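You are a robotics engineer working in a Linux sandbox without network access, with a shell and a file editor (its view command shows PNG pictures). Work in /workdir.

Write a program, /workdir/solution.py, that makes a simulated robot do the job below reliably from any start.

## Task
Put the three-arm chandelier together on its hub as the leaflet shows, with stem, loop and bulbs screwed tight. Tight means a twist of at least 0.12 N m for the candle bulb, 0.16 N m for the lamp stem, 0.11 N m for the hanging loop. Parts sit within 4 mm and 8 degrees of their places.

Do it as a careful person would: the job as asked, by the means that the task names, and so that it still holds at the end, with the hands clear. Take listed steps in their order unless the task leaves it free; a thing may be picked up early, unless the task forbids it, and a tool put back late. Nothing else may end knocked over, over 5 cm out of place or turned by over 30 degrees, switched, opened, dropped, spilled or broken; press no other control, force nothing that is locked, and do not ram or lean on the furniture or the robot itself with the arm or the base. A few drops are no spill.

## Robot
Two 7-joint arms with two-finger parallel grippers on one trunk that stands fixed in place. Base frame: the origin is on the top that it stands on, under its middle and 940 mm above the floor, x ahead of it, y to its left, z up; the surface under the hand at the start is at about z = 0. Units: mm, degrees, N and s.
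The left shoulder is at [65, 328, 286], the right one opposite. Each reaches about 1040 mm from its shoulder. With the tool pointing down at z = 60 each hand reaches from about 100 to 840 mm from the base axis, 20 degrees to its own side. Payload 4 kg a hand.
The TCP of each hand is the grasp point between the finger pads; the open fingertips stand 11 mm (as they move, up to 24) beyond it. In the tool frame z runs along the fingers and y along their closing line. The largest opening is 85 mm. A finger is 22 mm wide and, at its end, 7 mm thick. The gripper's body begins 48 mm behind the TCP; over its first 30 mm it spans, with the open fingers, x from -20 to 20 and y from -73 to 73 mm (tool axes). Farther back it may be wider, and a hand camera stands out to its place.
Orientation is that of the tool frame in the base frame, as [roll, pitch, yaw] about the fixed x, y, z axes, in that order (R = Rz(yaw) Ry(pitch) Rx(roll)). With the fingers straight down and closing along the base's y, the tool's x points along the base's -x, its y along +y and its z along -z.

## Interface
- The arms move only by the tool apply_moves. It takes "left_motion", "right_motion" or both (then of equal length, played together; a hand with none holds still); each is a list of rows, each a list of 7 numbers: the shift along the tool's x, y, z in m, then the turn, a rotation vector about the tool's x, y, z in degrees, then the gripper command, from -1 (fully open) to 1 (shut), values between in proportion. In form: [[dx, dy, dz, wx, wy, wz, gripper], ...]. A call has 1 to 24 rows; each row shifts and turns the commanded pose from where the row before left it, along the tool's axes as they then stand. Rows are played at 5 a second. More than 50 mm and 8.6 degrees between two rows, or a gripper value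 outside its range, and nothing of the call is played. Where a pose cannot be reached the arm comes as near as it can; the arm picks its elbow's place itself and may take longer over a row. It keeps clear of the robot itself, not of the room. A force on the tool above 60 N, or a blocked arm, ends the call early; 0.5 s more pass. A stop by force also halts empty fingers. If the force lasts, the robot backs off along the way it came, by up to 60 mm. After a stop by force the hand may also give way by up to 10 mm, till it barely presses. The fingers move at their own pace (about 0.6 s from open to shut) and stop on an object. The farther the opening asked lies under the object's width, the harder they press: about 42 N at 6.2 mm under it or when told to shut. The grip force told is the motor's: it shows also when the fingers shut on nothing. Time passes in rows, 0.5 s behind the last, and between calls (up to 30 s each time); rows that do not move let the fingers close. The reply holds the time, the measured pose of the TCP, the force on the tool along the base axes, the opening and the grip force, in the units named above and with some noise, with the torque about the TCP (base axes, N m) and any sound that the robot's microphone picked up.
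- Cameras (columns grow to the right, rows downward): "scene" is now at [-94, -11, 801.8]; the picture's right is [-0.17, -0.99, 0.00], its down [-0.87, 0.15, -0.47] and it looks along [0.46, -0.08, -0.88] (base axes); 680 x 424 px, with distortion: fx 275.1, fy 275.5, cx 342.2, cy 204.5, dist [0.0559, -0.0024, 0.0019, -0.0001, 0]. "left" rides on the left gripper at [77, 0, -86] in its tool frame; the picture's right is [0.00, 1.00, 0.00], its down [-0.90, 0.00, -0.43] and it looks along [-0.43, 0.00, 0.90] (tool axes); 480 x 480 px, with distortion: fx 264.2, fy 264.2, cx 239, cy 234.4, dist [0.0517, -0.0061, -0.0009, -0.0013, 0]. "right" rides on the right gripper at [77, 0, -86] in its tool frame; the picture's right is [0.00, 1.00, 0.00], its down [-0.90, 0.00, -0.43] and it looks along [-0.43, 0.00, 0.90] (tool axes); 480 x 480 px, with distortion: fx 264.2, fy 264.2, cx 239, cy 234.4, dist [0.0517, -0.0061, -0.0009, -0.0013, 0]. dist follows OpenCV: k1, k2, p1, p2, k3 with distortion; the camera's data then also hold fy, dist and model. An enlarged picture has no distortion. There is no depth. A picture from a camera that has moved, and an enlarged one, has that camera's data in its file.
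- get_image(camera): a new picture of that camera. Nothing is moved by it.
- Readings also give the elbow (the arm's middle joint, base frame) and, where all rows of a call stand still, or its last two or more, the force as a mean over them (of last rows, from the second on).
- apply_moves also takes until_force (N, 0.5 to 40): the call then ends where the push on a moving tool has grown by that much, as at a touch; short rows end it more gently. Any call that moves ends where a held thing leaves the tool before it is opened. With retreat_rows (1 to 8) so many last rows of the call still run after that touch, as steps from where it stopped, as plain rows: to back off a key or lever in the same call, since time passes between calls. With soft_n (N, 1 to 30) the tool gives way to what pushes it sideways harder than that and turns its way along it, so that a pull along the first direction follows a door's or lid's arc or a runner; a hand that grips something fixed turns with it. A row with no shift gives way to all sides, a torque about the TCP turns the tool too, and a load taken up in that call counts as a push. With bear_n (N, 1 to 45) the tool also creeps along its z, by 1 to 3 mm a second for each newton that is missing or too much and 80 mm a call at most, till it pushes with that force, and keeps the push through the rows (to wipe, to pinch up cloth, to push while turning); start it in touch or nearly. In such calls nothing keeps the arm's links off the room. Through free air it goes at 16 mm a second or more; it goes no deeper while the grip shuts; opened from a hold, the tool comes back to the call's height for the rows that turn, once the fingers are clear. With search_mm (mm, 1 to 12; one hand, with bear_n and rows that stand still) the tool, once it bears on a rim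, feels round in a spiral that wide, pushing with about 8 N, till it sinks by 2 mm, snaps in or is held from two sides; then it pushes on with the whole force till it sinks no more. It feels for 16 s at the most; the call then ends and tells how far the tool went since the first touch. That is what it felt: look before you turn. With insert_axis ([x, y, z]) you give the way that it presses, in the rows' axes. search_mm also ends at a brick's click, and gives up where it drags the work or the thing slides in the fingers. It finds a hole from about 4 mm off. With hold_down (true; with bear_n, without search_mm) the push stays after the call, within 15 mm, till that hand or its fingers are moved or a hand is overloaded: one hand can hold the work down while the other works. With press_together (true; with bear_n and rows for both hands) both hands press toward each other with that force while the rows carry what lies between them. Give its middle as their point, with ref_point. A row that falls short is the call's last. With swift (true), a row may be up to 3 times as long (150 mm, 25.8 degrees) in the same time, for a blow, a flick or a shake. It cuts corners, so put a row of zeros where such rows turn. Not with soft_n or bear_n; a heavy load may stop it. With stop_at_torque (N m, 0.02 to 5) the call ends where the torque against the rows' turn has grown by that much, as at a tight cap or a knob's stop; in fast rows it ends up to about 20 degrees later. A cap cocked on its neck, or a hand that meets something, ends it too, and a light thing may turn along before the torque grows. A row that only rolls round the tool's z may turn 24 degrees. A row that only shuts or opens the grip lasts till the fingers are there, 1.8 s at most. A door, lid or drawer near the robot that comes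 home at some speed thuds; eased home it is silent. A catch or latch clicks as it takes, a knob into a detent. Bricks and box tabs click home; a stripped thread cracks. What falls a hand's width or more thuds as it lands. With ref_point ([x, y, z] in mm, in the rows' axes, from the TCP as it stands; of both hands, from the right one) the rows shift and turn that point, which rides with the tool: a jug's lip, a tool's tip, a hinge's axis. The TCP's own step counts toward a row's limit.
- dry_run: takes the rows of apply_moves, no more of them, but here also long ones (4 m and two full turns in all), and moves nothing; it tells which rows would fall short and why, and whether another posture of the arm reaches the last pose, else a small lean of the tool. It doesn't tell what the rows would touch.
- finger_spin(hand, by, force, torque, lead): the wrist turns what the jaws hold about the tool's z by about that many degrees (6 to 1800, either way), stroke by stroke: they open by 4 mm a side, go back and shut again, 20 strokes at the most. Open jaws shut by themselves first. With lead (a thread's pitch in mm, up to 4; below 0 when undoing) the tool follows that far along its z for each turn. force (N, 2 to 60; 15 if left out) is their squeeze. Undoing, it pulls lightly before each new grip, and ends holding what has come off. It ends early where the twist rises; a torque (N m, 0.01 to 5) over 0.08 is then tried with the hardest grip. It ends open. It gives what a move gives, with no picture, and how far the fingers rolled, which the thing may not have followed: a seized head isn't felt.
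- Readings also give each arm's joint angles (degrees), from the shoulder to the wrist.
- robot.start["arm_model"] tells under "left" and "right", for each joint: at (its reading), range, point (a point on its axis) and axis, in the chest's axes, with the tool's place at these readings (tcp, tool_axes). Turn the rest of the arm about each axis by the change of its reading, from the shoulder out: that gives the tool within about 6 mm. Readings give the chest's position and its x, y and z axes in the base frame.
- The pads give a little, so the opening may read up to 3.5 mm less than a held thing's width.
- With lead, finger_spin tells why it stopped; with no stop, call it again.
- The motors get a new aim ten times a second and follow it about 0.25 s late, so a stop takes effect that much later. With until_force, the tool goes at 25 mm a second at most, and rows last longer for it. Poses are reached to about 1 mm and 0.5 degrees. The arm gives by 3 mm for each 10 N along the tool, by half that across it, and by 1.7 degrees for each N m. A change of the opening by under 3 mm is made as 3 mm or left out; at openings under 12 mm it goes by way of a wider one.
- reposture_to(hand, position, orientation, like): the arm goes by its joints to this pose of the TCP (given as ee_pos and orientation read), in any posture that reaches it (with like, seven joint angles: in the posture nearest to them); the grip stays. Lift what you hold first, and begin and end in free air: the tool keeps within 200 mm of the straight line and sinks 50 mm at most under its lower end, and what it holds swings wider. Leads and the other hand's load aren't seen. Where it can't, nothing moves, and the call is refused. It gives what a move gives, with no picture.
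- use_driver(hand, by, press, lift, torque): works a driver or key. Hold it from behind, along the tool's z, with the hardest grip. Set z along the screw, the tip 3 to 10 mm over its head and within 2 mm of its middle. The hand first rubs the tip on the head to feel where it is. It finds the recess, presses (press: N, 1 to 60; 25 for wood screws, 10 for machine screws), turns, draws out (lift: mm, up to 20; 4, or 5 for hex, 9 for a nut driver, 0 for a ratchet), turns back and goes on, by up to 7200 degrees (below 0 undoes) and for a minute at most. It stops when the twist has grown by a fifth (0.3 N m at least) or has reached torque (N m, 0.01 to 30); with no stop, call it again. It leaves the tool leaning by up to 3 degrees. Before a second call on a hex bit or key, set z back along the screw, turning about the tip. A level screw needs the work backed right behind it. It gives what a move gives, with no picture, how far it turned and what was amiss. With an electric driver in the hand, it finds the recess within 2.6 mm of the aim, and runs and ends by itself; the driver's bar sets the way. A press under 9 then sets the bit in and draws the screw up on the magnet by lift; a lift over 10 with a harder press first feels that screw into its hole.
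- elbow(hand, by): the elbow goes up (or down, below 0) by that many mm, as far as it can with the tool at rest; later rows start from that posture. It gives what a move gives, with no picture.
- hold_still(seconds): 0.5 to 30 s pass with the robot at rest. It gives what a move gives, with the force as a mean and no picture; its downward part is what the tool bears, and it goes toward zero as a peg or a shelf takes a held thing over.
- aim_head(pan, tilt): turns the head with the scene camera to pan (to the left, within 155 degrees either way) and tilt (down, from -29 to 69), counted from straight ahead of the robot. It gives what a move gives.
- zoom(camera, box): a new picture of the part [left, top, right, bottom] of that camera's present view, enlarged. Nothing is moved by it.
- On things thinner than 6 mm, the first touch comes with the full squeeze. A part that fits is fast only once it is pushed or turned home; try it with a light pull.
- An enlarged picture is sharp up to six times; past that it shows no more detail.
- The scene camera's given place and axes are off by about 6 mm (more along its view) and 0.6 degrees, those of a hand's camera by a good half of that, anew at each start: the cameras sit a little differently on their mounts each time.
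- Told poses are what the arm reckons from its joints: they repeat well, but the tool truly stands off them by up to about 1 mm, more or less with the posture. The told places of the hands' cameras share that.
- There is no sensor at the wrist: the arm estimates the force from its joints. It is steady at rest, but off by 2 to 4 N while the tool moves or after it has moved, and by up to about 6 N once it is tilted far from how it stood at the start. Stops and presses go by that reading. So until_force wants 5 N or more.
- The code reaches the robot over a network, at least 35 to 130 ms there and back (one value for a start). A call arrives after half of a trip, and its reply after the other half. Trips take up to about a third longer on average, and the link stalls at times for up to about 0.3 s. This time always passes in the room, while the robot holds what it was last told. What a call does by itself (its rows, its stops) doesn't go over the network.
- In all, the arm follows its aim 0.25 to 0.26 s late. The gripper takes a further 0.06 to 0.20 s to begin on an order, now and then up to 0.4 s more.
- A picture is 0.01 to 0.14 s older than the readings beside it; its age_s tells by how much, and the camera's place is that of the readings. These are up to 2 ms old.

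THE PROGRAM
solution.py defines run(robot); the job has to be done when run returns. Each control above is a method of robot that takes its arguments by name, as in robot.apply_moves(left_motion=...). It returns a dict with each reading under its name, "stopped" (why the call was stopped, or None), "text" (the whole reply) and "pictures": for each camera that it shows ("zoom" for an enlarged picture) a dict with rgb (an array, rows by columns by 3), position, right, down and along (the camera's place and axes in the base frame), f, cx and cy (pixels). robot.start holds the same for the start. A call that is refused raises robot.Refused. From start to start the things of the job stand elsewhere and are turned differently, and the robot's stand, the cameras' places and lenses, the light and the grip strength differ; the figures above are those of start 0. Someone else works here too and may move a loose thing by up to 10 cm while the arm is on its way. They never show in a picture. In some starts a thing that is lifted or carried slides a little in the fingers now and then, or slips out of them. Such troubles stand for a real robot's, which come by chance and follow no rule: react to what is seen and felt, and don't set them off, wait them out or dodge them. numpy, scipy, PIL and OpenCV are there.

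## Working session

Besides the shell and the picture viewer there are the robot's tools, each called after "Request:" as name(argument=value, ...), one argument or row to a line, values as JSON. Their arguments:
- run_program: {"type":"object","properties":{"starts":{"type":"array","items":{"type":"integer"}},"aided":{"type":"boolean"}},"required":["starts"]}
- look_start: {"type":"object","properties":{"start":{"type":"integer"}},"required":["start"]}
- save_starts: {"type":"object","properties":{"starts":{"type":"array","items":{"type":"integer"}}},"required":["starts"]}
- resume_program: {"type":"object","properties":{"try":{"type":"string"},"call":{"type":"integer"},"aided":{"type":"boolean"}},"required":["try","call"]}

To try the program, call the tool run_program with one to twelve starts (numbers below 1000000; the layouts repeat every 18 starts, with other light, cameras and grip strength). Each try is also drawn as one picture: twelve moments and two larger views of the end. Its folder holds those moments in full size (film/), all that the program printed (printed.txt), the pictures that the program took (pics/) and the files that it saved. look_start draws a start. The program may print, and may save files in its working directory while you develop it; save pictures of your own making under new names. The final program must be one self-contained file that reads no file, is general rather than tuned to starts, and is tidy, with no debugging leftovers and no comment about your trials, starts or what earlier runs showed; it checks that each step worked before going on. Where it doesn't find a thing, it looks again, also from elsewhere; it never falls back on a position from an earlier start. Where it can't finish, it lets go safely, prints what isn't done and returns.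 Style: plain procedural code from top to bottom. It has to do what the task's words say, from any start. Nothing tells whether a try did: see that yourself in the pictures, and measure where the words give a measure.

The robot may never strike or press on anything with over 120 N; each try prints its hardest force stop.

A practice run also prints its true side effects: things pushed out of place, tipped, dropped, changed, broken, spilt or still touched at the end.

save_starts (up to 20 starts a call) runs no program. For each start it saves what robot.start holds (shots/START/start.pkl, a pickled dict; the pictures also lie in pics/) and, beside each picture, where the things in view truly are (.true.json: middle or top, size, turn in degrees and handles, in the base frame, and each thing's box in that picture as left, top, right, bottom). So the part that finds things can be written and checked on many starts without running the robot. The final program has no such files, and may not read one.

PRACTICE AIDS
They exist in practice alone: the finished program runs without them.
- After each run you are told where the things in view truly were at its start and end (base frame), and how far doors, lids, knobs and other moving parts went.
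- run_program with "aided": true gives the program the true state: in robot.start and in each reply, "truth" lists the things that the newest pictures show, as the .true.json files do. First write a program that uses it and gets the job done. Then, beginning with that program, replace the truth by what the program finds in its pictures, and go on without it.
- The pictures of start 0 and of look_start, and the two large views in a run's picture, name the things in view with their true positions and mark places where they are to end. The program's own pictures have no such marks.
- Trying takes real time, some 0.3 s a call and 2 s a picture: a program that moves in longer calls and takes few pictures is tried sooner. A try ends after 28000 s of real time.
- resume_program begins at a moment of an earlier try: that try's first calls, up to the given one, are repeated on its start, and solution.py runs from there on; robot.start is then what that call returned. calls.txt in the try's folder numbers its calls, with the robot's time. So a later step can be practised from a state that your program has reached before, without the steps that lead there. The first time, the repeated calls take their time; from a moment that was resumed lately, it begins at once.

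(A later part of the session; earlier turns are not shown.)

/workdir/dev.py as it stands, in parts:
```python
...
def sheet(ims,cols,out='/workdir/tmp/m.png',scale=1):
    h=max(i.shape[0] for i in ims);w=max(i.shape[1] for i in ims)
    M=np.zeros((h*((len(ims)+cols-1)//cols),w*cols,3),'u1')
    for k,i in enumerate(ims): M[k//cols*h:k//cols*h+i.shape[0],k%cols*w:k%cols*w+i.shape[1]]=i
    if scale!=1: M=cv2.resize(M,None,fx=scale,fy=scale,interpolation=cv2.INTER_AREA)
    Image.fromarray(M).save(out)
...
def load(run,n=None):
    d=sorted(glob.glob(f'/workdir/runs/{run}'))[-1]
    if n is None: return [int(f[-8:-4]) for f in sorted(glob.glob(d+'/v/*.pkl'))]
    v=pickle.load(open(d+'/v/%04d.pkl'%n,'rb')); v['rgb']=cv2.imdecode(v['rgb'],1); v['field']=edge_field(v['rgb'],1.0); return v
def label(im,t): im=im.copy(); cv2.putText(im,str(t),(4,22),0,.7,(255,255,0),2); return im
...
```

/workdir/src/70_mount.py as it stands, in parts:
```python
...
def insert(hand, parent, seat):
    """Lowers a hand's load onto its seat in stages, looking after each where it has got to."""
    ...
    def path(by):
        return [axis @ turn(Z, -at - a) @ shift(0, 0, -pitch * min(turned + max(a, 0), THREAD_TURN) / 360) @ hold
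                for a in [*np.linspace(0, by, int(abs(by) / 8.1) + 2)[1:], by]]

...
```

Request:
run_program(
  starts=[110,111,113,119,120,121,123,125,135,138,142,144],
)

```text
start 110: the program ran to its end; ended at 1917 s after 1396 calls; force stops 0; side effects: none; picture: runs/036_start110/film.png
truly, at the start (base frame, mm): lamp arm middle [179.0, 266.0, 21.0], turned -131.0 degrees; drip cup middle [161.0, -134.0, 11.0], turned 118.0 degrees; candle sleeve middle [407.0, -242.0, 32.0], turned -43.0 degrees; lamp arm middle [397.0, 215.0, 23.0], turned -130.0 degrees; drip cup middle [248.0, -245.0, 15.0], turned 6.0 degrees; candle sleeve middle [336.0, -213.0, 32.0], turned 46.0 degrees; lamp arm middle [550.0, 248.0, 11.0], turned 99.0 degrees; drip cup middle [481.0, -157.0, 15.0], turned -169.0 degrees; candle sleeve middle [299.0, -130.0, 23.0], turned -123.0 degrees; hub cover middle [215.0, 124.0, 17.0], turned 25.0 degrees; candle bulb middle [250.0, -359.0, 26.0], turned 144.0 degrees; candle bulb middle [305.0, -344.0, 56.0], turned -92.0 degrees; candle bulb middle [512.0, -230.0, 26.0], turned -100.0 degrees; lamp stem middle [467.0, -367.0, 25.0], turned -179.0 degrees; hanging loop middle [367.0, -387.0, 13.0], turned 130.0 degrees; lamp hub middle [357.0, 2.0, 73.0], turned -92.0 degrees
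truly, at the end (base frame, mm): lamp arm middle [387.0, -62.0, 101.0], turned -66.0 degrees; drip cup middle [243.0, 14.0, 98.0], turned 134.0 degrees; candle sleeve middle [423.0, 96.0, 119.0], turned -50.0 degrees; lamp arm middle [397.0, 59.0, 101.0], turned 55.0 degrees; drip cup middle [405.0, -102.0, 98.0], turned -140.0 degrees; candle sleeve middle [243.0, 14.0, 119.0], turned 100.0 degrees; lamp arm middle [287.0, 9.0, 101.0], turned 173.0 degrees; drip cup middle [424.0, 96.0, 98.0], turned 163.0 degrees; candle sleeve middle [405.0, -102.0, 119.0], turned -69.0 degrees; hub cover middle [357.0, 2.0, 98.0], turned 144.0 degrees; candle bulb middle [405.0, -103.0, 173.0], turned 151.0 degrees; candle bulb middle [423.0, 96.0, 173.0], turned 20.0 degrees; candle bulb middle [243.0, 14.0, 173.0], turned -33.0 degrees; lamp stem middle [357.0, 2.0, 162.0], turned 123.0 degrees; hanging loop middle [357.0, 2.0, 233.0], turned 29.0 degrees; mug middle [458.0, 629.0, 47.0], turned 108.0 degrees
truly, parts that move: kettle lid turns from 0 (shut) to 82 (open) degrees: -0 at the start, -0 to -0 on the way, -0 at the end; kettle switch turns from 0 (shut) to 14 (open) degrees: 0 at the start, 0 to 0 on the way, 0 at the end
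Setback: the cup has slid in the fingers.
Setback: the fingers missed the sleeve.
The chandelier is assembled.

start 111: the program ran to its end; ended at 2103 s after 1582 calls; force stops 0; side effects: none; picture: runs/036_start111/film.png
truly, at the start (base frame, mm): lamp arm middle [460.0, -10.0, 16.0], turned 39.0 degrees; drip cup middle [178.0, -146.0, 15.0], turned -102.0 degrees; candle sleeve middle [541.0, -321.0, 23.0], turned 159.0 degrees; lamp arm middle [284.0, 260.0, 19.0], turned 70.0 degrees; drip cup middle [296.0, -133.0, 15.0], turned -164.0 degrees; candle sleeve middle [498.0, -235.0, 32.0], turned -84.0 degrees; lamp arm middle [374.0, 324.0, 22.0], turned -83.0 degrees; drip cup middle [449.0, -174.0, 15.0], turned 163.0 degrees; candle sleeve middle [335.0, -240.0, 32.0], turned 49.0 degrees; hub cover middle [211.0, 260.0, 17.0], turned -4.0 degrees; candle bulb middle [253.0, -228.0, 26.0], turned 27.0 degrees; candle bulb middle [401.0, -359.0, 26.0], turned -141.0 degrees; candle bulb middle [306.0, -325.0, 26.0], turned -155.0 degrees; lamp stem middle [228.0, -317.0, 24.0], turned -30.0 degrees; hanging loop middle [416.0, -299.0, 17.0], turned 47.0 degrees; kettle lid middle [734.0, 484.0, 214.0], turned to -0.0 degrees (shut 0.0, open 82.0)
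truly, at the end (base frame, mm): lamp arm middle [287.0, 8.0, 101.0], turned 174.0 degrees; drip cup middle [243.0, 12.0, 98.0], turned -105.0 degrees; candle sleeve middle [243.0, 12.0, 119.0], turned 27.0 degrees; lamp arm middle [387.0, -62.0, 101.0], turned -66.0 degrees; drip cup middle [420.0, 97.0, 98.0], turned 71.0 degrees; candle sleeve middle [420.0, 97.0, 119.0], turned -20.0 degrees; lamp arm middle [396.0, 60.0, 101.0], turned 56.0 degrees; drip cup middle [406.0, -103.0, 98.0], turned -82.0 degrees; candle sleeve middle [405.0, -102.0, 119.0], turned 92.0 degrees; hub cover middle [357.0, 1.0, 98.0], turned 29.0 degrees; candle bulb middle [406.0, -103.0, 173.0], turned -20.0 degrees; candle bulb middle [421.0, 97.0, 173.0], turned 133.0 degrees; candle bulb middle [243.0, 12.0, 173.0], turned -96.0 degrees; lamp stem middle [357.0, 2.0, 162.0], turned -174.0 degrees; hanging loop middle [357.0, 2.0, 233.0], turned 32.0 degrees; mug middle [458.0, 629.0, 47.0], turned 108.0 degrees
truly, parts that move: kettle lid turns from 0 (shut) to 82 (open) degrees: -0 at the start, -0 to -0 on the way, -0 at the end
Setback: the arm slipped out of the fingers.
Setback: the fingers missed the stem.
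Setback: the stem had to be put down.
Setback: the cup has slid in the fingers.
The chandelier is assembled.

start 113: the program ran to its end; ended at 1773 s after 1372 calls; force stops 0; side effects: none; picture: runs/036_start113/film.png
truly, at the start (base frame, mm): lamp arm middle [171.0, 186.0, 13.0], turned 64.0 degrees; drip cup middle [244.0, -272.0, 15.0], turned -68.0 degrees; candle sleeve middle [365.0, -364.0, 32.0], turned -31.0 degrees; lamp arm middle [371.0, 300.0, 60.0], turned -90.0 degrees; drip cup middle [305.0, -172.0, 15.0], turned -65.0 degrees; candle sleeve middle [239.0, -152.0, 32.0], turned -90.0 degrees; lamp arm middle [484.0, 358.0, 18.0], turned 140.0 degrees; drip cup middle [385.0, -141.0, 13.0], turned 169.0 degrees; candle sleeve middle [528.0, -222.0, 32.0], turned 106.0 degrees; hub cover middle [383.0, 146.0, 17.0], turned 75.0 degrees; candle bulb middle [160.0, -139.0, 17.0], turned -164.0 degrees; candle bulb middle [427.0, -352.0, 26.0], turned -173.0 degrees; candle bulb middle [547.0, -304.0, 17.0], turned 155.0 degrees; lamp stem middle [445.0, -241.0, 25.0], turned 150.0 degrees; hanging loop middle [272.0, -364.0, 17.0], turned -135.0 degrees; lamp hub middle [357.0, 2.0, 73.0], turned -92.0 degrees
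truly, at the end (base frame, mm): lamp arm middle [287.0, 7.0, 101.0], turned 176.0 degrees; drip cup middle [406.0, -102.0, 98.0], turned -162.0 degrees; candle sleeve middle [406.0, -102.0, 119.0], turned 12.0 degrees; lamp arm middle [398.0, 59.0, 101.0], turned 53.0 degrees; drip cup middle [424.0, 95.0, 98.0], turned -165.0 degrees; candle sleeve middle [243.0, 11.0, 119.0], turned -48.0 degrees; lamp arm middle [387.0, -61.0, 101.0], turned -65.0 degrees; drip cup middle [242.0, 10.0, 98.0], turned 166.0 degrees; candle sleeve middle [425.0, 95.0, 119.0], turned 126.0 degrees; hub cover middle [357.0, 3.0, 98.0], turned -171.0 degrees; candle bulb middle [425.0, 95.0, 173.0], turned 171.0 degrees; candle bulb middle [242.0, 11.0, 173.0], turned 177.0 degrees; candle bulb middle [406.0, -102.0, 173.0], turned 108.0 degrees; lamp stem middle [357.0, 2.0, 162.0], turned -71.0 degrees; hanging loop middle [357.0, 2.0, 233.0], turned 34.0 degrees; mug middle [458.0, 629.0, 47.0], turned 108.0 degrees
truly, parts that move: kettle lid turns from 0 (shut) to 82 (open) degrees: -0 at the start, -0 to -0 on the way, -0 at the end
Setback: the arm has slid in the fingers.
Setback: something is in the way of the grip on the stem.
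The chandelier is assembled.

start 119: the program ran to its end; ended at 1856 s after 1470 calls; force stops 0; side effects: none; picture: runs/036_start119/film.png
truly, at the start (base frame, mm): lamp arm middle [200.0, 220.0, 19.0], turned 105.0 degrees; drip cup middle [219.0, -189.0, 15.0], turned -94.0 degrees; candle sleeve middle [314.0, -379.0, 32.0], turned -50.0 degrees; lamp arm middle [445.0, 299.0, 23.0], turned 96.0 degrees; drip cup middle [380.0, -185.0, 15.0], turned 88.0 degrees; candle sleeve middle [202.0, -269.0, 32.0], turned 55.0 degrees; lamp arm middle [351.0, 110.0, 17.0], turned 153.0 degrees; drip cup middle [310.0, -273.0, 15.0], turned -169.0 degrees; candle sleeve middle [482.0, -380.0, 32.0], turned -90.0 degrees; hub cover middle [189.0, 118.0, 14.0], turned 140.0 degrees; candle bulb middle [294.0, -113.0, 17.0], turned 176.0 degrees; candle bulb middle [397.0, -296.0, 27.0], turned 138.0 degrees; candle bulb middle [173.0, -351.0, 26.0], turned 159.0 degrees; lamp stem middle [514.0, -259.0, 25.0], turned -131.0 degrees; hanging loop middle [527.0, -160.0, 13.0], turned 96.0 degrees; lamp hub middle [357.0, 2.0, 73.0], turned -92.0 degrees
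truly, at the end (base frame, mm): lamp arm middle [387.0, -62.0, 101.0], turned -66.0 degrees; drip cup middle [422.0, 95.0, 98.0], turned -80.0 degrees; candle sleeve middle [406.0, -103.0, 119.0], turned 0.0 degrees; lamp arm middle [287.0, 4.0, 101.0], turned 177.0 degrees; drip cup middle [243.0, 6.0, 98.0], turned 15.0 degrees; candle sleeve middle [423.0, 95.0, 119.0], turned 0.0 degrees; lamp arm middle [397.0, 59.0, 101.0], turned 54.0 degrees; drip cup middle [406.0, -103.0, 98.0], turned -18.0 degrees; candle sleeve middle [243.0, 6.0, 119.0], turned -40.0 degrees; hub cover middle [358.0, 1.0, 98.0], turned 143.0 degrees; candle bulb middle [242.0, 6.0, 173.0], turned 72.0 degrees; candle bulb middle [406.0, -103.0, 173.0], turned 100.0 degrees; candle bulb middle [423.0, 95.0, 173.0], turned 35.0 degrees; lamp stem middle [357.0, 1.0, 162.0], turned 106.0 degrees; hanging loop middle [357.0, 1.0, 233.0], turned 38.0 degrees; mug middle [458.0, 629.0, 47.0], turned 108.0 degrees
truly, parts that move: kettle lid turns from 0 (shut) to 82 (open) degrees: -0 at the start, -0 to -0 on the way, -0 at the end
Setback: the loop has slid in the fingers.
Setback: no hand can get at the sleeve.
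The chandelier is assembled.

start 120: the program ran to its end; ended at 2020 s after 1556 calls; force stops 1, the hardest at 60 N; side effects: none; picture: runs/036_start120/film.png
truly, at the start (base frame, mm): lamp arm middle [352.0, 298.0, 19.0], turned 109.0 degrees; drip cup middle [191.0, -138.0, 14.0], turned 138.0 degrees; candle sleeve middle [176.0, -281.0, 32.0], turned 163.0 degrees; lamp arm middle [468.0, 232.0, 19.0], turned 100.0 degrees; drip cup middle [282.0, -214.0, 15.0], turned 15.0 degrees; candle sleeve middle [270.0, -101.0, 13.0], turned 178.0 degrees; lamp arm middle [598.0, 207.0, 12.0], turned 125.0 degrees; drip cup middle [422.0, -178.0, 15.0], turned 68.0 degrees; candle sleeve middle [525.0, -249.0, 32.0], turned -18.0 degrees; hub cover middle [193.0, 193.0, 17.0], turned 165.0 degrees; candle bulb middle [265.0, -373.0, 26.0], turned 37.0 degrees; candle bulb middle [439.0, -369.0, 26.0], turned -84.0 degrees; candle bulb middle [355.0, -346.0, 26.0], turned -40.0 degrees; lamp stem middle [528.0, -319.0, 25.0], turned -70.0 degrees; hanging loop middle [178.0, -368.0, 15.0], turned 50.0 degrees; tumbler middle [482.0, 458.0, 46.0], turned -92.0 degrees
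truly, at the end (base frame, mm): lamp arm middle [286.0, 6.0, 101.0], turned 175.0 degrees; drip cup middle [421.0, 95.0, 98.0], turned -75.0 degrees; candle sleeve middle [420.0, 96.0, 119.0], turned 130.0 degrees; lamp arm middle [388.0, -62.0, 101.0], turned -63.0 degrees; drip cup middle [242.0, 9.0, 98.0], turned -21.0 degrees; candle sleeve middle [242.0, 9.0, 119.0], turned -10.0 degrees; lamp arm middle [395.0, 59.0, 101.0], turned 55.0 degrees; drip cup middle [409.0, -102.0, 98.0], turned 62.0 degrees; candle sleeve middle [409.0, -102.0, 119.0], turned 3.0 degrees; hub cover middle [357.0, 0.0, 98.0], turned -132.0 degrees; candle bulb middle [421.0, 96.0, 173.0], turned 171.0 degrees; candle bulb middle [408.0, -102.0, 173.0], turned 82.0 degrees; candle bulb middle [241.0, 9.0, 173.0], turned -24.0 degrees; lamp stem middle [356.0, 1.0, 162.0], turned 102.0 degrees; hanging loop middle [356.0, 1.0, 233.0], turned 150.0 degrees; mug middle [458.0, 629.0, 47.0], turned 108.0 degrees
truly, parts that move: kettle lid turns from 0 (shut) to 82 (open) degrees: -0 at the start, -0 to -0 on the way, -0 at the end
Setback: the loop has to be gripped in another way.
Setback: the right arm did not arrive: stopped in row 12 (left hand): the arm was blocked; the commanded pose is now the measured one.
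Setback: the right arm did not arrive: stopped in row 5 (left hand): the force on the tool passed its limit at 60 N (the readings are from after the stop); the commanded pose is now the measured one.
Setback: apply_moves was refused: row 1 steps farther than a row can; nothing moved.
Setback: apply_moves was refused: row 1 steps farther than a row can; nothing moved.
Setback: the loop had to be put down.
Setback: the sleeve has slid in the fingers.
Setback: the bulb had to be put down.
The chandelier is assembled.

start 121: the program ran to its end; ended at 1814 s after 1294 calls; force stops 0; side effects: none; picture: runs/036_start121/film.png
truly, at the start (base frame, mm): lamp arm middle [245.0, 169.0, 19.0], turned 54.0 degrees; drip cup middle [180.0, -130.0, 12.0], turned -126.0 degrees; candle sleeve middle [129.0, -296.0, 13.0], turned -92.0 degrees; lamp arm middle [373.0, 276.0, 31.0], turned -46.0 degrees; drip cup middle [278.0, -263.0, 15.0], turned -101.0 degrees; candle sleeve middle [453.0, -109.0, 13.0], turned -175.0 degrees; lamp arm middle [290.0, 259.0, 23.0], turned -27.0 degrees; drip cup middle [323.0, -149.0, 15.0], turned 61.0 degrees; candle sleeve middle [510.0, -382.0, 32.0], turned -137.0 degrees; hub cover middle [505.0, 125.0, 16.0], turned -45.0 degrees; candle bulb middle [150.0, -363.0, 18.0], turned 117.0 degrees; candle bulb middle [550.0, -208.0, 17.0], turned 19.0 degrees; candle bulb middle [390.0, -189.0, 26.0], turned 109.0 degrees; lamp stem middle [287.0, -373.0, 25.0], turned 78.0 degrees; hanging loop middle [450.0, -341.0, 17.0], turned 24.0 degrees; lamp hub middle [357.0, 2.0, 73.0], turned -92.0 degrees
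truly, at the end (base frame, mm): lamp arm middle [389.0, -63.0, 101.0], turned -63.0 degrees; drip cup middle [421.0, 95.0, 98.0], turned -7.0 degrees; candle sleeve middle [243.0, 11.0, 119.0], turned 61.0 degrees; lamp arm middle [287.0, 6.0, 101.0], turned 174.0 degrees; drip cup middle [243.0, 12.0, 98.0], turned -55.0 degrees; candle sleeve middle [421.0, 95.0, 119.0], turned 91.0 degrees; lamp arm middle [396.0, 58.0, 101.0], turned 56.0 degrees; drip cup middle [409.0, -103.0, 98.0], turned 143.0 degrees; candle sleeve middle [409.0, -103.0, 119.0], turned -86.0 degrees; hub cover middle [357.0, 0.0, 98.0], turned -65.0 degrees; candle bulb middle [243.0, 11.0, 173.0], turned 67.0 degrees; candle bulb middle [421.0, 95.0, 173.0], turned 124.0 degrees; candle bulb middle [409.0, -103.0, 173.0], turned 76.0 degrees; lamp stem middle [357.0, 0.0, 162.0], turned 88.0 degrees; hanging loop middle [357.0, 0.0, 233.0], turned 39.0 degrees; mug middle [458.0, 629.0, 47.0], turned 108.0 degrees
truly, parts that move: kettle lid turns from 0 (shut) to 82 (open) degrees: -0 at the start, -0 to -0 on the way, -0 at the end
The chandelier is assembled.

start 123: the program ran to its end; ended at 1781 s after 1370 calls; force stops 0; side effects: none; picture: runs/036_start123/film.png
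truly, at the start (base frame, mm): lamp arm middle [128.0, 72.0, 10.0], turned 90.0 degrees; drip cup middle [221.0, -293.0, 15.0], turned -92.0 degrees; candle sleeve middle [218.0, -368.0, 32.0], turned -92.0 degrees; lamp arm middle [316.0, 135.0, 19.0], turned 140.0 degrees; drip cup middle [322.0, -361.0, 15.0], turned 61.0 degrees; candle sleeve middle [243.0, -229.0, 23.0], turned 3.0 degrees; lamp arm middle [445.0, 30.0, 15.0], turned 93.0 degrees; drip cup middle [399.0, -299.0, 15.0], turned -92.0 degrees; candle sleeve middle [500.0, -390.0, 32.0], turned -80.0 degrees; hub cover middle [492.0, 41.0, 17.0], turned -124.0 degrees; candle bulb middle [406.0, -357.0, 26.0], turned 137.0 degrees; candle bulb middle [495.0, -449.0, 26.0], turned 175.0 degrees; lamp stem middle [542.0, -290.0, 23.0], turned 54.0 degrees; hanging loop middle [410.0, -498.0, 9.0], turned 86.0 degrees; lamp hub middle [357.0, -98.0, 73.0], turned -92.0 degrees; lamp jig middle [357.0, -98.0, 26.0], turned -92.0 degrees
truly, at the end (base frame, mm): lamp arm middle [388.0, -163.0, 101.0], turned -64.0 degrees; drip cup middle [244.0, -89.0, 98.0], turned -180.0 degrees; candle sleeve middle [243.0, -89.0, 119.0], turned 150.0 degrees; lamp arm middle [288.0, -94.0, 101.0], turned 174.0 degrees; drip cup middle [422.0, -5.0, 98.0], turned 142.0 degrees; candle sleeve middle [422.0, -4.0, 119.0], turned -58.0 degrees; lamp arm middle [397.0, -42.0, 101.0], turned 56.0 degrees; drip cup middle [408.0, -204.0, 98.0], turned -170.0 degrees; candle sleeve middle [408.0, -204.0, 119.0], turned -91.0 degrees; hub cover middle [358.0, -100.0, 98.0], turned 27.0 degrees; candle bulb middle [243.0, -89.0, 173.0], turned -23.0 degrees; candle bulb middle [408.0, -204.0, 173.0], turned 136.0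 degrees; candle bulb middle [422.0, -5.0, 173.0], turned 130.0 degrees; lamp stem middle [358.0, -100.0, 162.0], turned 86.0 degrees; hanging loop middle [358.0, -100.0, 233.0], turned 39.0 degrees; mug middle [458.0, 529.0, 47.0], turned 108.0 degrees
truly, parts that move: kettle lid turns from 0 (shut) to 82 (open) degrees: -0 at the start, -0 to -0 on the way, -0 at the end
Setback: the fingers missed the cover.
Setback: the loop has slid in the fingers.
The chandelier is assembled.

start 125: the program ran to its end; ended at 2357 s after 1810 calls; force stops 0; side effects: none; picture: runs/036_start125/film.png
truly, at the start (base frame, mm): lamp arm middle [100.0, 290.0, 14.0], turned -120.0 degrees; drip cup middle [177.0, -180.0, 12.0], turned 40.0 degrees; lamp arm middle [271.0, 64.0, 17.0], turned 8.0 degrees; drip cup middle [260.0, -246.0, 15.0], turned -92.0 degrees; candle sleeve middle [437.0, -187.0, 23.0], turned -117.0 degrees; lamp arm middle [335.0, 190.0, 21.0], turned 68.0 degrees; drip cup middle [473.0, -357.0, 15.0], turned 158.0 degrees; candle sleeve middle [313.0, -342.0, 32.0], turned -48.0 degrees; hub cover middle [146.0, 100.0, 17.0], turned 50.0 degrees; candle bulb middle [171.0, -249.0, 26.0], turned -8.0 degrees; candle bulb middle [302.0, -229.0, 26.0], turned 162.0 degrees; candle bulb middle [177.0, -316.0, 26.0], turned 55.0 degrees; lamp stem middle [445.0, -299.0, 25.0], turned -97.0 degrees; hanging loop middle [355.0, -447.0, 10.0], turned 87.0 degrees; lamp hub middle [307.0, -48.0, 73.0], turned -92.0 degrees; kettle lid middle [684.0, 434.0, 214.0], turned to -0.0 degrees (shut 0.0, open 82.0)
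truly, at the end (base frame, mm): lamp arm middle [336.0, -112.0, 101.0], turned -66.0 degrees; drip cup middle [354.0, -152.0, 98.0], turned -162.0 degrees; candle sleeve middle [374.0, 46.0, 119.0], turned 48.0 degrees; lamp arm middle [347.0, 9.0, 101.0], turned 54.0 degrees; drip cup middle [374.0, 45.0, 98.0], turned -51.0 degrees; candle sleeve middle [193.0, -41.0, 119.0], turned -82.0 degrees; lamp arm middle [237.0, -44.0, 101.0], turned 176.0 degrees; drip cup middle [192.0, -40.0, 98.0], turned 121.0 degrees; candle sleeve middle [355.0, -152.0, 119.0], turned -22.0 degrees; hub cover middle [307.0, -48.0, 98.0], turned -7.0 degrees; candle bulb middle [355.0, -153.0, 173.0], turned 159.0 degrees; candle bulb middle [192.0, -41.0, 173.0], turned -75.0 degrees; candle bulb middle [373.0, 46.0, 173.0], turned -142.0 degrees; lamp stem middle [307.0, -48.0, 162.0], turned -46.0 degrees; hanging loop middle [307.0, -48.0, 233.0], turned 38.0 degrees; mug middle [408.0, 579.0, 47.0], turned 108.0 degrees
truly, parts that move: kettle lid turns from 0 (shut) to 82 (open) degrees: -0 at the start, -0 to -0 on the way, -0 at the end
Setback: the arm has slid in the fingers.
Setback: the arm has slid in the fingers.
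Setback: the stem has moved.
Setback: the stem has slid in the fingers.
Setback: the loop has to be gripped in another way.
Setback: no hand can get at the loop.
Setback: the loop has to be gripped in another way.
Setback: no hand can get at the loop.
Setback: the loop has to be gripped in another way.
Setback: no hand can get at the loop.
Setback: the loop has to be gripped in another way.
Setback: no hand can get at the loop.
Setback: the fingers missed the cup.
Setback: the cup has slid in the fingers.
The chandelier is assembled.

start 135: the program ran to its end; ended at 1787 s after 1281 calls; force stops 0; side effects: none; picture: runs/036_start135/film.png
truly, at the start (base frame, mm): lamp arm middle [202.0, 141.0, 19.0], turned 121.0 degrees; drip cup middle [201.0, -335.0, 15.0], turned 101.0 degrees; lamp arm middle [334.0, 108.0, 19.0], turned 144.0 degrees; drip cup middle [459.0, -464.0, 15.0], turned 87.0 degrees; candle sleeve middle [342.0, -354.0, 32.0], turned -24.0 degrees; lamp arm middle [190.0, 203.0, 19.0], turned -71.0 degrees; drip cup middle [398.0, -280.0, 15.0], turned -5.0 degrees; candle sleeve middle [265.0, -383.0, 32.0], turned 165.0 degrees; hub cover middle [530.0, 18.0, 17.0], turned -173.0 degrees; candle bulb middle [249.0, -470.0, 26.0], turned 122.0 degrees; candle bulb middle [397.0, -409.0, 26.0], turned 103.0 degrees; candle bulb middle [275.0, -284.0, 26.0], turned 7.0 degrees; lamp stem middle [448.0, -194.0, 16.0], turned -59.0 degrees; hanging loop middle [524.0, -441.0, 16.0], turned -132.0 degrees; lamp hub middle [357.0, -98.0, 73.0], turned -92.0 degrees; lamp jig middle [357.0, -98.0, 26.0], turned -92.0 degrees
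truly, at the end (base frame, mm): lamp arm middle [383.0, -165.0, 101.0], turned -68.0 degrees; drip cup middle [401.0, -206.0, 98.0], turned -44.0 degrees; candle sleeve middle [401.0, -207.0, 119.0], turned -52.0 degrees; lamp arm middle [396.0, -44.0, 101.0], turned 54.0 degrees; drip cup middle [422.0, -8.0, 98.0], turned 134.0 degrees; candle sleeve middle [422.0, -8.0, 119.0], turned 33.0 degrees; lamp arm middle [285.0, -96.0, 101.0], turned 176.0 degrees; drip cup middle [241.0, -93.0, 98.0], turned -9.0 degrees; candle sleeve middle [241.0, -92.0, 119.0], turned 68.0 degrees; hub cover middle [356.0, -101.0, 98.0], turned 162.0 degrees; candle bulb middle [401.0, -207.0, 173.0], turned 132.0 degrees; candle bulb middle [240.0, -93.0, 173.0], turned 160.0 degrees; candle bulb middle [422.0, -8.0, 173.0], turned 142.0 degrees; lamp stem middle [355.0, -101.0, 162.0], turned -138.0 degrees; hanging loop middle [355.0, -101.0, 233.0], turned 35.0 degrees; mug middle [458.0, 529.0, 47.0], turned 108.0 degrees
truly, parts that move: kettle lid turns from 0 (shut) to 82 (open) degrees: -0 at the start, -0 to -0 on the way, -0 at the end
The chandelier is assembled.

start 138: the program ran to its end; ended at 1696 s after 1298 calls; force stops 0; side effects: none; picture: runs/036_start138/film.png
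truly, at the start (base frame, mm): lamp arm middle [352.0, 298.0, 19.0], turned 109.0 degrees; drip cup middle [191.0, -138.0, 14.0], turned 138.0 degrees; candle sleeve middle [176.0, -281.0, 32.0], turned 163.0 degrees; lamp arm middle [468.0, 232.0, 19.0], turned 100.0 degrees; drip cup middle [282.0, -214.0, 15.0], turned 15.0 degrees; candle sleeve middle [270.0, -101.0, 13.0], turned 178.0 degrees; lamp arm middle [598.0, 207.0, 12.0], turned 125.0 degrees; drip cup middle [422.0, -178.0, 15.0], turned 68.0 degrees; candle sleeve middle [525.0, -249.0, 32.0], turned -18.0 degrees; hub cover middle [193.0, 193.0, 17.0], turned 165.0 degrees; candle bulb middle [265.0, -373.0, 26.0], turned 37.0 degrees; candle bulb middle [439.0, -369.0, 26.0], turned -84.0 degrees; candle bulb middle [355.0, -346.0, 26.0], turned -40.0 degrees; lamp stem middle [528.0, -319.0, 25.0], turned -70.0 degrees; hanging loop middle [178.0, -368.0, 15.0], turned 50.0 degrees; tumbler middle [482.0, 458.0, 46.0], turned -92.0 degrees
truly, at the end (base frame, mm): lamp arm middle [369.0, -52.0, 100.0], turned -60.0 degrees; drip cup middle [191.0, -138.0, 14.0], turned 138.0 degrees; candle sleeve middle [176.0, -281.0, 32.0], turned 163.0 degrees; lamp arm middle [264.0, 10.0, 100.0], turned 180.0 degrees; drip cup middle [282.0, -214.0, 15.0], turned 15.0 degrees; candle sleeve middle [270.0, -101.0, 13.0], turned 178.0 degrees; lamp arm middle [370.0, 71.0, 100.0], turned 60.0 degrees; drip cup middle [422.0, -178.0, 15.0], turned 68.0 degrees; candle sleeve middle [525.0, -249.0, 32.0], turned -18.0 degrees; hub cover middle [216.0, 162.0, 17.0], turned 136.0 degrees; candle bulb middle [265.0, -373.0, 26.0], turned 37.0 degrees; candle bulb middle [439.0, -369.0, 26.0], turned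 -84.0 degrees; candle bulb middle [355.0, -346.0, 26.0], turned -40.0 degrees; lamp stem middle [528.0, -319.0, 25.0], turned -70.0 degrees; hanging loop middle [178.0, -368.0, 15.0], turned 50.0 degrees; mug middle [458.0, 629.0, 47.0], turned 108.0 degrees
truly, parts that move: kettle lid turns from 0 (shut) to 82 (open) degrees: -0 at the start, -0 to -0 on the way, -0 at the end
Setback: the arm has slid in the fingers.
Setback: the cover slipped out of the fingers.
Setback: the cover does not go onto its seat.
Setback: the cover does not go onto its seat.
Setback: the cover does not go onto its seat.
Setback: the cover had to be put down.
Setback: the cover has slid in the fingers.
Setback: the cover had to be put down.
Setback: the cover has slid in the fingers.
Setback: the cover had to be put down.
Setback: the cover does not go onto its seat.
Setback: the cover does not go onto its seat.
Setback: the cover had to be put down.
Setback: the cover does not go onto its seat.
Setback: the cover had to be put down.
Not done, these parts are not fitted: cover, stem, loop, cup, cup, cup, sleeve, sleeve, sleeve, bulb, bulb, bulb.

start 142: the program ran to its end; ended at 1962 s after 1472 calls; force stops 0; side effects: none; picture: runs/036_start142/film.png
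truly, at the start (base frame, mm): lamp arm middle [236.0, 276.0, 19.0], turned -158.0 degrees; drip cup middle [529.0, -269.0, 15.0], turned 53.0 degrees; candle sleeve middle [467.0, -167.0, 32.0], turned -90.0 degrees; lamp arm middle [286.0, 264.0, 27.0], turned 23.0 degrees; drip cup middle [161.0, -269.0, 12.0], turned -74.0 degrees; candle sleeve middle [326.0, -246.0, 32.0], turned -10.0 degrees; lamp arm middle [583.0, 135.0, 10.0], turned 112.0 degrees; drip cup middle [407.0, -162.0, 15.0], turned 164.0 degrees; candle sleeve middle [430.0, -267.0, 32.0], turned -93.0 degrees; hub cover middle [328.0, 121.0, 17.0], turned -74.0 degrees; candle bulb middle [236.0, -300.0, 26.0], turned 44.0 degrees; candle bulb middle [337.0, -361.0, 26.0], turned 175.0 degrees; candle bulb middle [267.0, -360.0, 26.0], turned 156.0 degrees; lamp stem middle [506.0, -192.0, 24.0], turned 154.0 degrees; hanging loop middle [485.0, -362.0, 17.0], turned 29.0 degrees; kettle lid middle [734.0, 484.0, 214.0], turned to -0.0 degrees (shut 0.0, open 82.0)
truly, at the end (base frame, mm): lamp arm middle [385.0, -61.0, 101.0], turned -66.0 degrees; drip cup middle [242.0, 14.0, 98.0], turned -100.0 degrees; candle sleeve middle [403.0, -101.0, 119.0], turned -38.0 degrees; lamp arm middle [397.0, 60.0, 101.0], turned 54.0 degrees; drip cup middle [423.0, 96.0, 98.0], turned -75.0 degrees; candle sleeve middle [242.0, 14.0, 119.0], turned 49.0 degrees; lamp arm middle [286.0, 9.0, 101.0], turned 175.0 degrees; drip cup middle [403.0, -101.0, 98.0], turned 82.0 degrees; candle sleeve middle [423.0, 96.0, 119.0], turned -34.0 degrees; hub cover middle [356.0, 3.0, 98.0], turned -153.0 degrees; candle bulb middle [242.0, 13.0, 173.0], turned 53.0 degrees; candle bulb middle [403.0,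 -102.0, 173.0], turned -4.0 degrees; candle bulb middle [424.0, 96.0, 173.0], turned 175.0 degrees; lamp stem middle [356.0, 3.0, 162.0], turned -156.0 degrees; hanging loop middle [356.0, 3.0, 233.0], turned 41.0 degrees; mug middle [458.0, 629.0, 47.0], turned 108.0 degrees
truly, parts that move: kettle lid turns from 0 (shut) to 82 (open) degrees: -0 at the start, -0 to -0 on the way, -0 at the end
Setback: the left arm did not arrive: it fell short.
Setback: the left arm did not arrive: it fell short.
Setback: the left arm did not arrive: it fell short.
Setback: the cover had to be put down.
The chandelier is assembled.

start 144: the program ran to its end; ended at 2015 s after 1530 calls; force stops 0; side effects: none; picture: runs/036_start144/film.png
truly, at the start (base frame, mm): lamp arm middle [188.0, 143.0, 14.0], turned 137.0 degrees; drip cup middle [163.0, -206.0, 12.0], turned 111.0 degrees; candle sleeve middle [171.0, -390.0, 23.0], turned -168.0 degrees; lamp arm middle [343.0, 225.0, 23.0], turned 49.0 degrees; drip cup middle [310.0, -196.0, 15.0], turned -92.0 degrees; candle sleeve middle [274.0, -131.0, 23.0], turned 148.0 degrees; lamp arm middle [601.0, 117.0, 10.0], turned 123.0 degrees; drip cup middle [389.0, -137.0, 12.0], turned 137.0 degrees; candle sleeve middle [557.0, -233.0, 13.0], turned -92.0 degrees; hub cover middle [421.0, 309.0, 17.0], turned -9.0 degrees; candle bulb middle [420.0, -244.0, 26.0], turned -120.0 degrees; candle bulb middle [297.0, -286.0, 26.0], turned 93.0 degrees; candle bulb middle [504.0, -347.0, 26.0], turned -72.0 degrees; lamp stem middle [497.0, -161.0, 25.0], turned 115.0 degrees; hanging loop middle [441.0, -306.0, 17.0], turned -101.0 degrees; tumbler middle [482.0, 458.0, 46.0], turned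 -92.0 degrees
truly, at the end (base frame, mm): lamp arm middle [287.0, 5.0, 101.0], turned 176.0 degrees; drip cup middle [407.0, -104.0, 98.0], turned 57.0 degrees; candle sleeve middle [407.0, -103.0, 119.0], turned 74.0 degrees; lamp arm middle [398.0, 57.0, 101.0], turned 53.0 degrees; drip cup middle [425.0, 93.0, 98.0], turned -130.0 degrees; candle sleeve middle [425.0, 93.0, 119.0], turned 179.0 degrees; lamp arm middle [388.0, -63.0, 101.0], turned -65.0 degrees; drip cup middle [243.0, 7.0, 98.0], turned 150.0 degrees; candle sleeve middle [243.0, 7.0, 119.0], turned -129.0 degrees; hub cover middle [358.0, 0.0, 98.0], turned 138.0 degrees; candle bulb middle [407.0, -104.0, 173.0], turned 43.0 degrees; candle bulb middle [242.0, 8.0, 173.0], turned -18.0 degrees; candle bulb middle [425.0, 93.0, 173.0], turned 173.0 degrees; lamp stem middle [357.0, 0.0, 162.0], turned 79.0 degrees; hanging loop middle [357.0, 0.0, 233.0], turned 35.0 degrees; mug middle [458.0, 629.0, 47.0], turned 108.0 degrees
truly, parts that move: kettle lid turns from 0 (shut) to 82 (open) degrees: -0 at the start, -0 to -0 on the way, -0 at the end
Setback: the arm slipped out of the fingers.
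Setback: the arm has slid in the fingers.
Setback: the cover slipped out of the fingers.
The chandelier is assembled.
```

```bash
cd /workdir
cat > seq.py <<'E'
import sys
run,a,b=sys.argv[1],float(sys.argv[2]),float(sys.argv[3])
out=[]
for l in open(f'/workdir/runs/{run}/calls.txt'):
    n,t,_,k=l.split()[:4]
    if a<float(t)<b: out.append({'dry_run':'d','apply_moves':'m','zoom':'z','reposture_to':'R'}.get(k,'?')+(f'[{n}@{float(t):.0f}]' if int(n)%20==0 else ''))
print(''.join(out))
E
cat > pv.py <<'E'
# pv.py RUN cols scale t0 t1 [camera s|h] [every]  -> tmp/m.png from pics/ of a final-build run
exec(open('/workdir/dev.py').read())
def zooms(run):
    L=[l.split() for l in open(f'/workdir/runs/{run}/calls.txt')]
    Zs=[(int(l[0]),float(l[1])) for l in L if l[3]=='zoom']
    F=sorted(glob.glob(f'/workdir/runs/{run}/pics/*_zoom.json'),key=lambda f:int(f.split('/')[-1].split('_')[0]))
    return [(n,t,f[:-5]+'.png',json.load(open(f))) for (n,t),f in zip(Zs,F)]
if __name__=='__main__':
    run,cols,scale,a,b=sys.argv[1],int(sys.argv[2]),*map(float,sys.argv[3:6]); cam=(sys.argv+['a'])[6]; ev=int((sys.argv+['1','1'])[7])
    S=[z for z in zooms(run) if a<=z[1]<=b and (cam=='a' or (cam=='s')==(z[3]['position'][2]>750 and z[3]['position'][0]<0))][::ev]
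    print(len(S)); sheet([label(np.array(Image.open(f).convert('RGB')),f'{n} {t}') for n,t,f,j in S],cols,scale=scale)
E
python3 seq.py 036_start138 330 760; head -3 runs/036_start138/calls.txt
```

```text
d[260@330]dmzzdmzdmmzmmmmdmdmd[280@355]mmzzzmmdmdmdmmzzzmzz[300@378]zmmmmmmdmdmzzzzzzdmz[320@402]zzmzzzmzzzmzzzmmzdmz[340@418]zzdmddmzzdmzdmmzmmmm[360@444]dmmdmRdmzdmzdmzdmzdm[380@468]zdmzdmzdmzdmdmzdmzdm[400@487]zdmzdmzdmzdmzdmzdmzz[420@504]zzzzddmzzdmzdmmzmmmm[440@533]dmRdmzzzzzzdmmzzzmzz[460@554]zmzzzmzzzmzzzmzzzmzz[480@583]zmzzzmzzzmzzzmzzzmzz[500@609]zmmdmmzzzzzzdmmzzzmz[520@640]zzmzzzmzzzmzzzmzzzmz[540@668]zzmzzzmzzzmzzzmzzzmz[560@695]zzmmdmmzzzzzzdmmzzzm[580@725]zzzmzzzmzzzmzzzmzzzm[600@752]zzzmzzz
1 0.1 s dry_run
2 5.3 s apply_moves
3 6.7 s apply_moves
```

View /workdir/runs/036_start138/film.png

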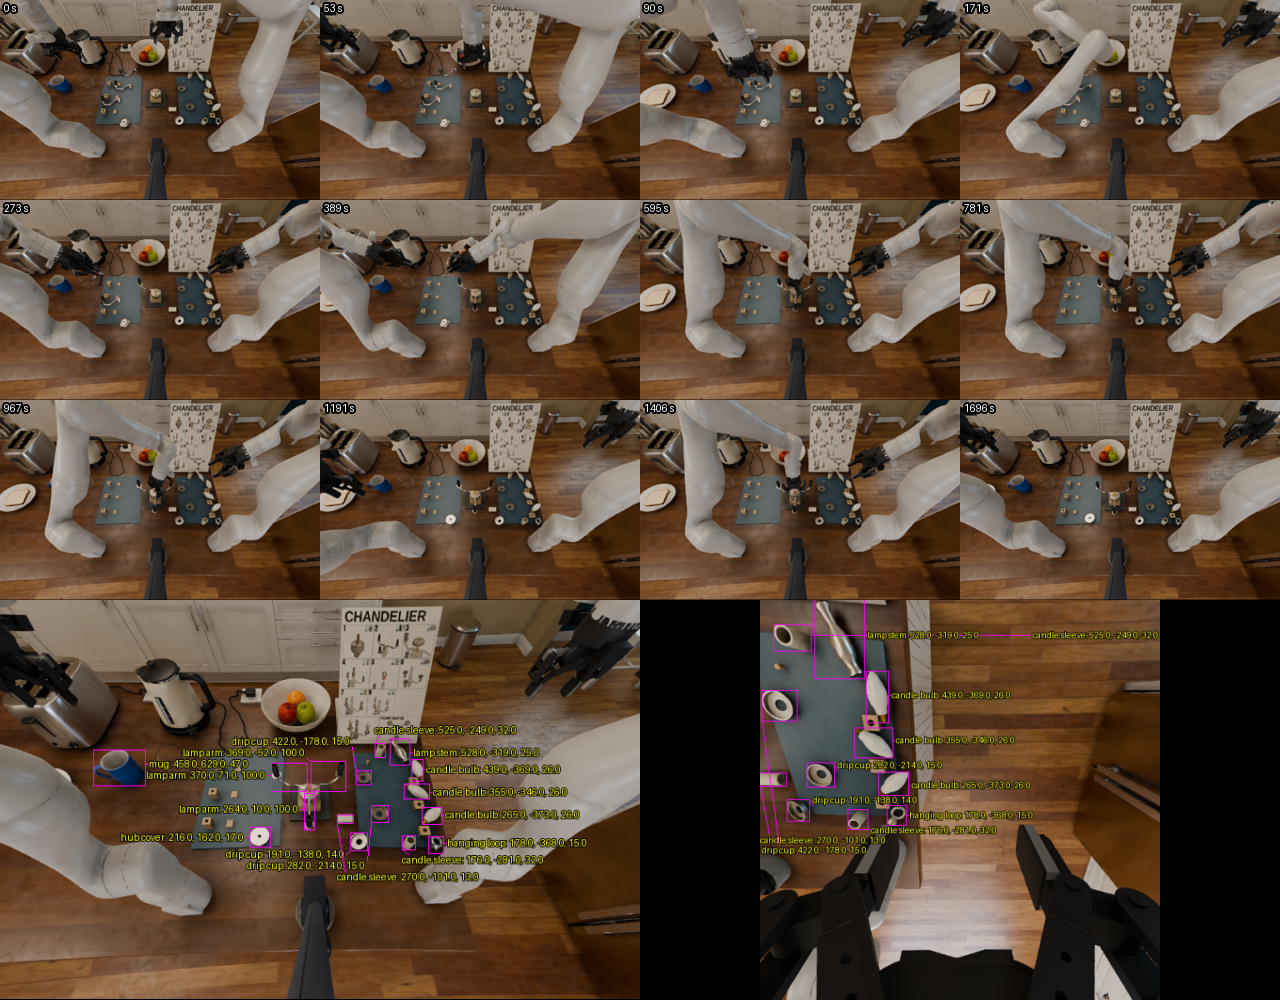

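```bash
cd /workdir && python3 pv.py 036_start138 3 0.62 552 572
```

```text
13
```

View /workdir/tmp/m.png

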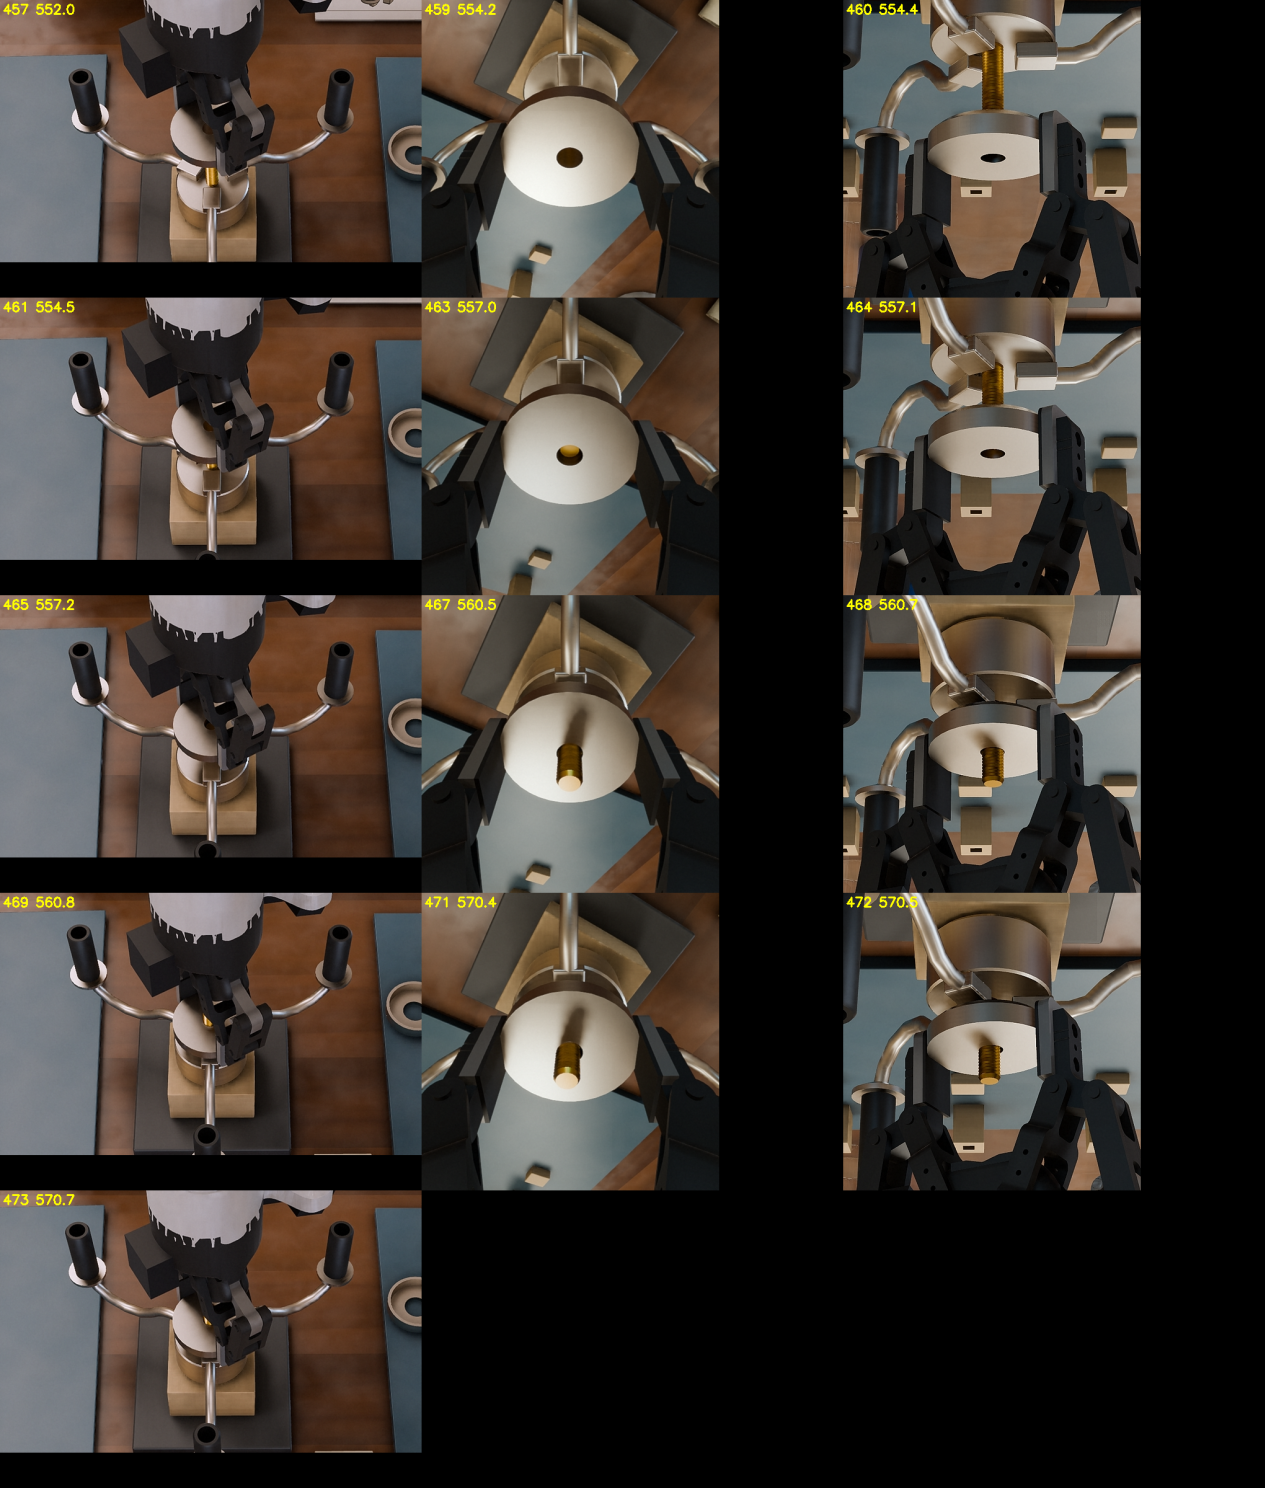

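```bash
cd /workdir && python3 seq.py 036_start120 600 800; python3 - <<'E'
import sys; sys.path.insert(0,'/workdir')
from pv import *
for n,t,f,j in zooms('036_start120'):
    if 630<t<740: print(n,t,j['position'],np.round(j['along'],2))
E
grep -n -v -E "(dry_run|apply_moves|zoom|reposture_to)$" runs/036_start120/calls.txt | head
```

```text
mm[480@606]mmmmmmmmmmmmmmmmmmmm[500@627]zdmzzzdmddmzzdmzdddd[520@649]mmddddmzdmmzmmmmmdmd[540@680]mdmdmmmmmmdmdmzdmzdm[560@715]zdmzdmzdmzdmzdmzdmRd[580@732]mzdmzdmzdmzdmzdmzdmz[600@749]dmzdmzzzzzzddmzzdmzd[620@767]mmzmmmmdmdmdmmzzzmzz[640@799]z
504 631.7 [357.2, 406.6, 296.9] [-0.   -0.94 -0.33]
505 631.8 [354.7, -405.3, 297.7] [ 0.    0.94 -0.34]
506 631.9 [-91.1, 1.5, 803.7] [ 0.49  0.01 -0.87]
512 644.1 [336.8, -273.1, 387.5] [-0.52  0.21 -0.83]
513 644.1 [336.8, -273.1, 387.5] [-0.52  0.21 -0.83]
516 647.4 [263.2, -385.9, 229.9] [-0.52  0.21 -0.83]
528 662.3 [186.2, -439.0, 240.2] [-0.03  0.3  -0.95]
532 664.8 [165.1, -418.1, 203.2] [ 0.01  0.31 -0.95]
555 710.0 [433.6, 425.5, 477.4] [-0.43  0.   -0.9 ]
558 712.2 [264.6, 426.2, 477.0] [-0.43  0.   -0.9 ]
561 714.9 [264.1, 189.2, 477.3] [-0.43 -0.01 -0.9 ]
564 717.2 [433.4, 187.3, 477.1] [-0.43 -0.   -0.9 ]
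567 719.4 [583.5, 187.2, 477.2] [-0.43 -0.   -0.9 ]
570 722.1 [583.0, 425.2, 477.7] [-0.43  0.   -0.9 ]
573 725.0 [490.6, 129.9, 501.0] [-0.02 -0.   -1.  ]
576 727.5 [491.0, 340.4, 501.6] [-0.02 -0.   -1.  ]
582 734.3 [433.9, -424.4, 478.0] [-0.43 -0.   -0.9 ]
585 736.6 [264.6, -424.8, 478.5] [-0.43  0.   -0.9 ]
588 739.3 [264.6, -187.0, 477.3] [-0.43 -0.   -0.9 ]
```

```bash
cd /workdir && sed -n '504,552p' runs/036_start120/calls.txt | tr '\n' ';' | sed 's/apply_moves/m/g; s/dry_run/d/g; s/ s / /g'; cat > solution.py <<'E'
def run(robot):
    print(robot.start["text"])
    robot.get_image(camera="scene")
E
```

```text
504 631.7 zoom;505 631.8 zoom;506 631.9 zoom;507 635.6 d;508 639.3 m;509 639.4 d;510 639.5 d;511 644.0 m;512 644.1 zoom;513 644.1 zoom;514 644.2 d;515 647.3 m;516 647.4 zoom;517 648.5 d;518 648.6 d;519 648.6 d;520 648.7 d;521 654.2 m;522 658.3 m;523 659.0 d;524 659.0 d;525 659.1 d;526 659.1 d;527 662.3 m;528 662.3 zoom;529 662.6 d;530 663.5 m;531 664.7 m;532 664.8 zoom;533 668.7 m;534 669.7 m;535 671.0 m;536 672.5 m;537 673.9 m;538 674.0 d;539 679.7 m;540 679.8 d;541 681.6 m;542 681.6 d;543 687.0 m;544 687.1 d;545 691.4 m;546 692.8 m;547 696.5 m;548 698.1 m;549 699.2 m;550 701.2 m;551 701.2 d;552 707.1 m;
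```

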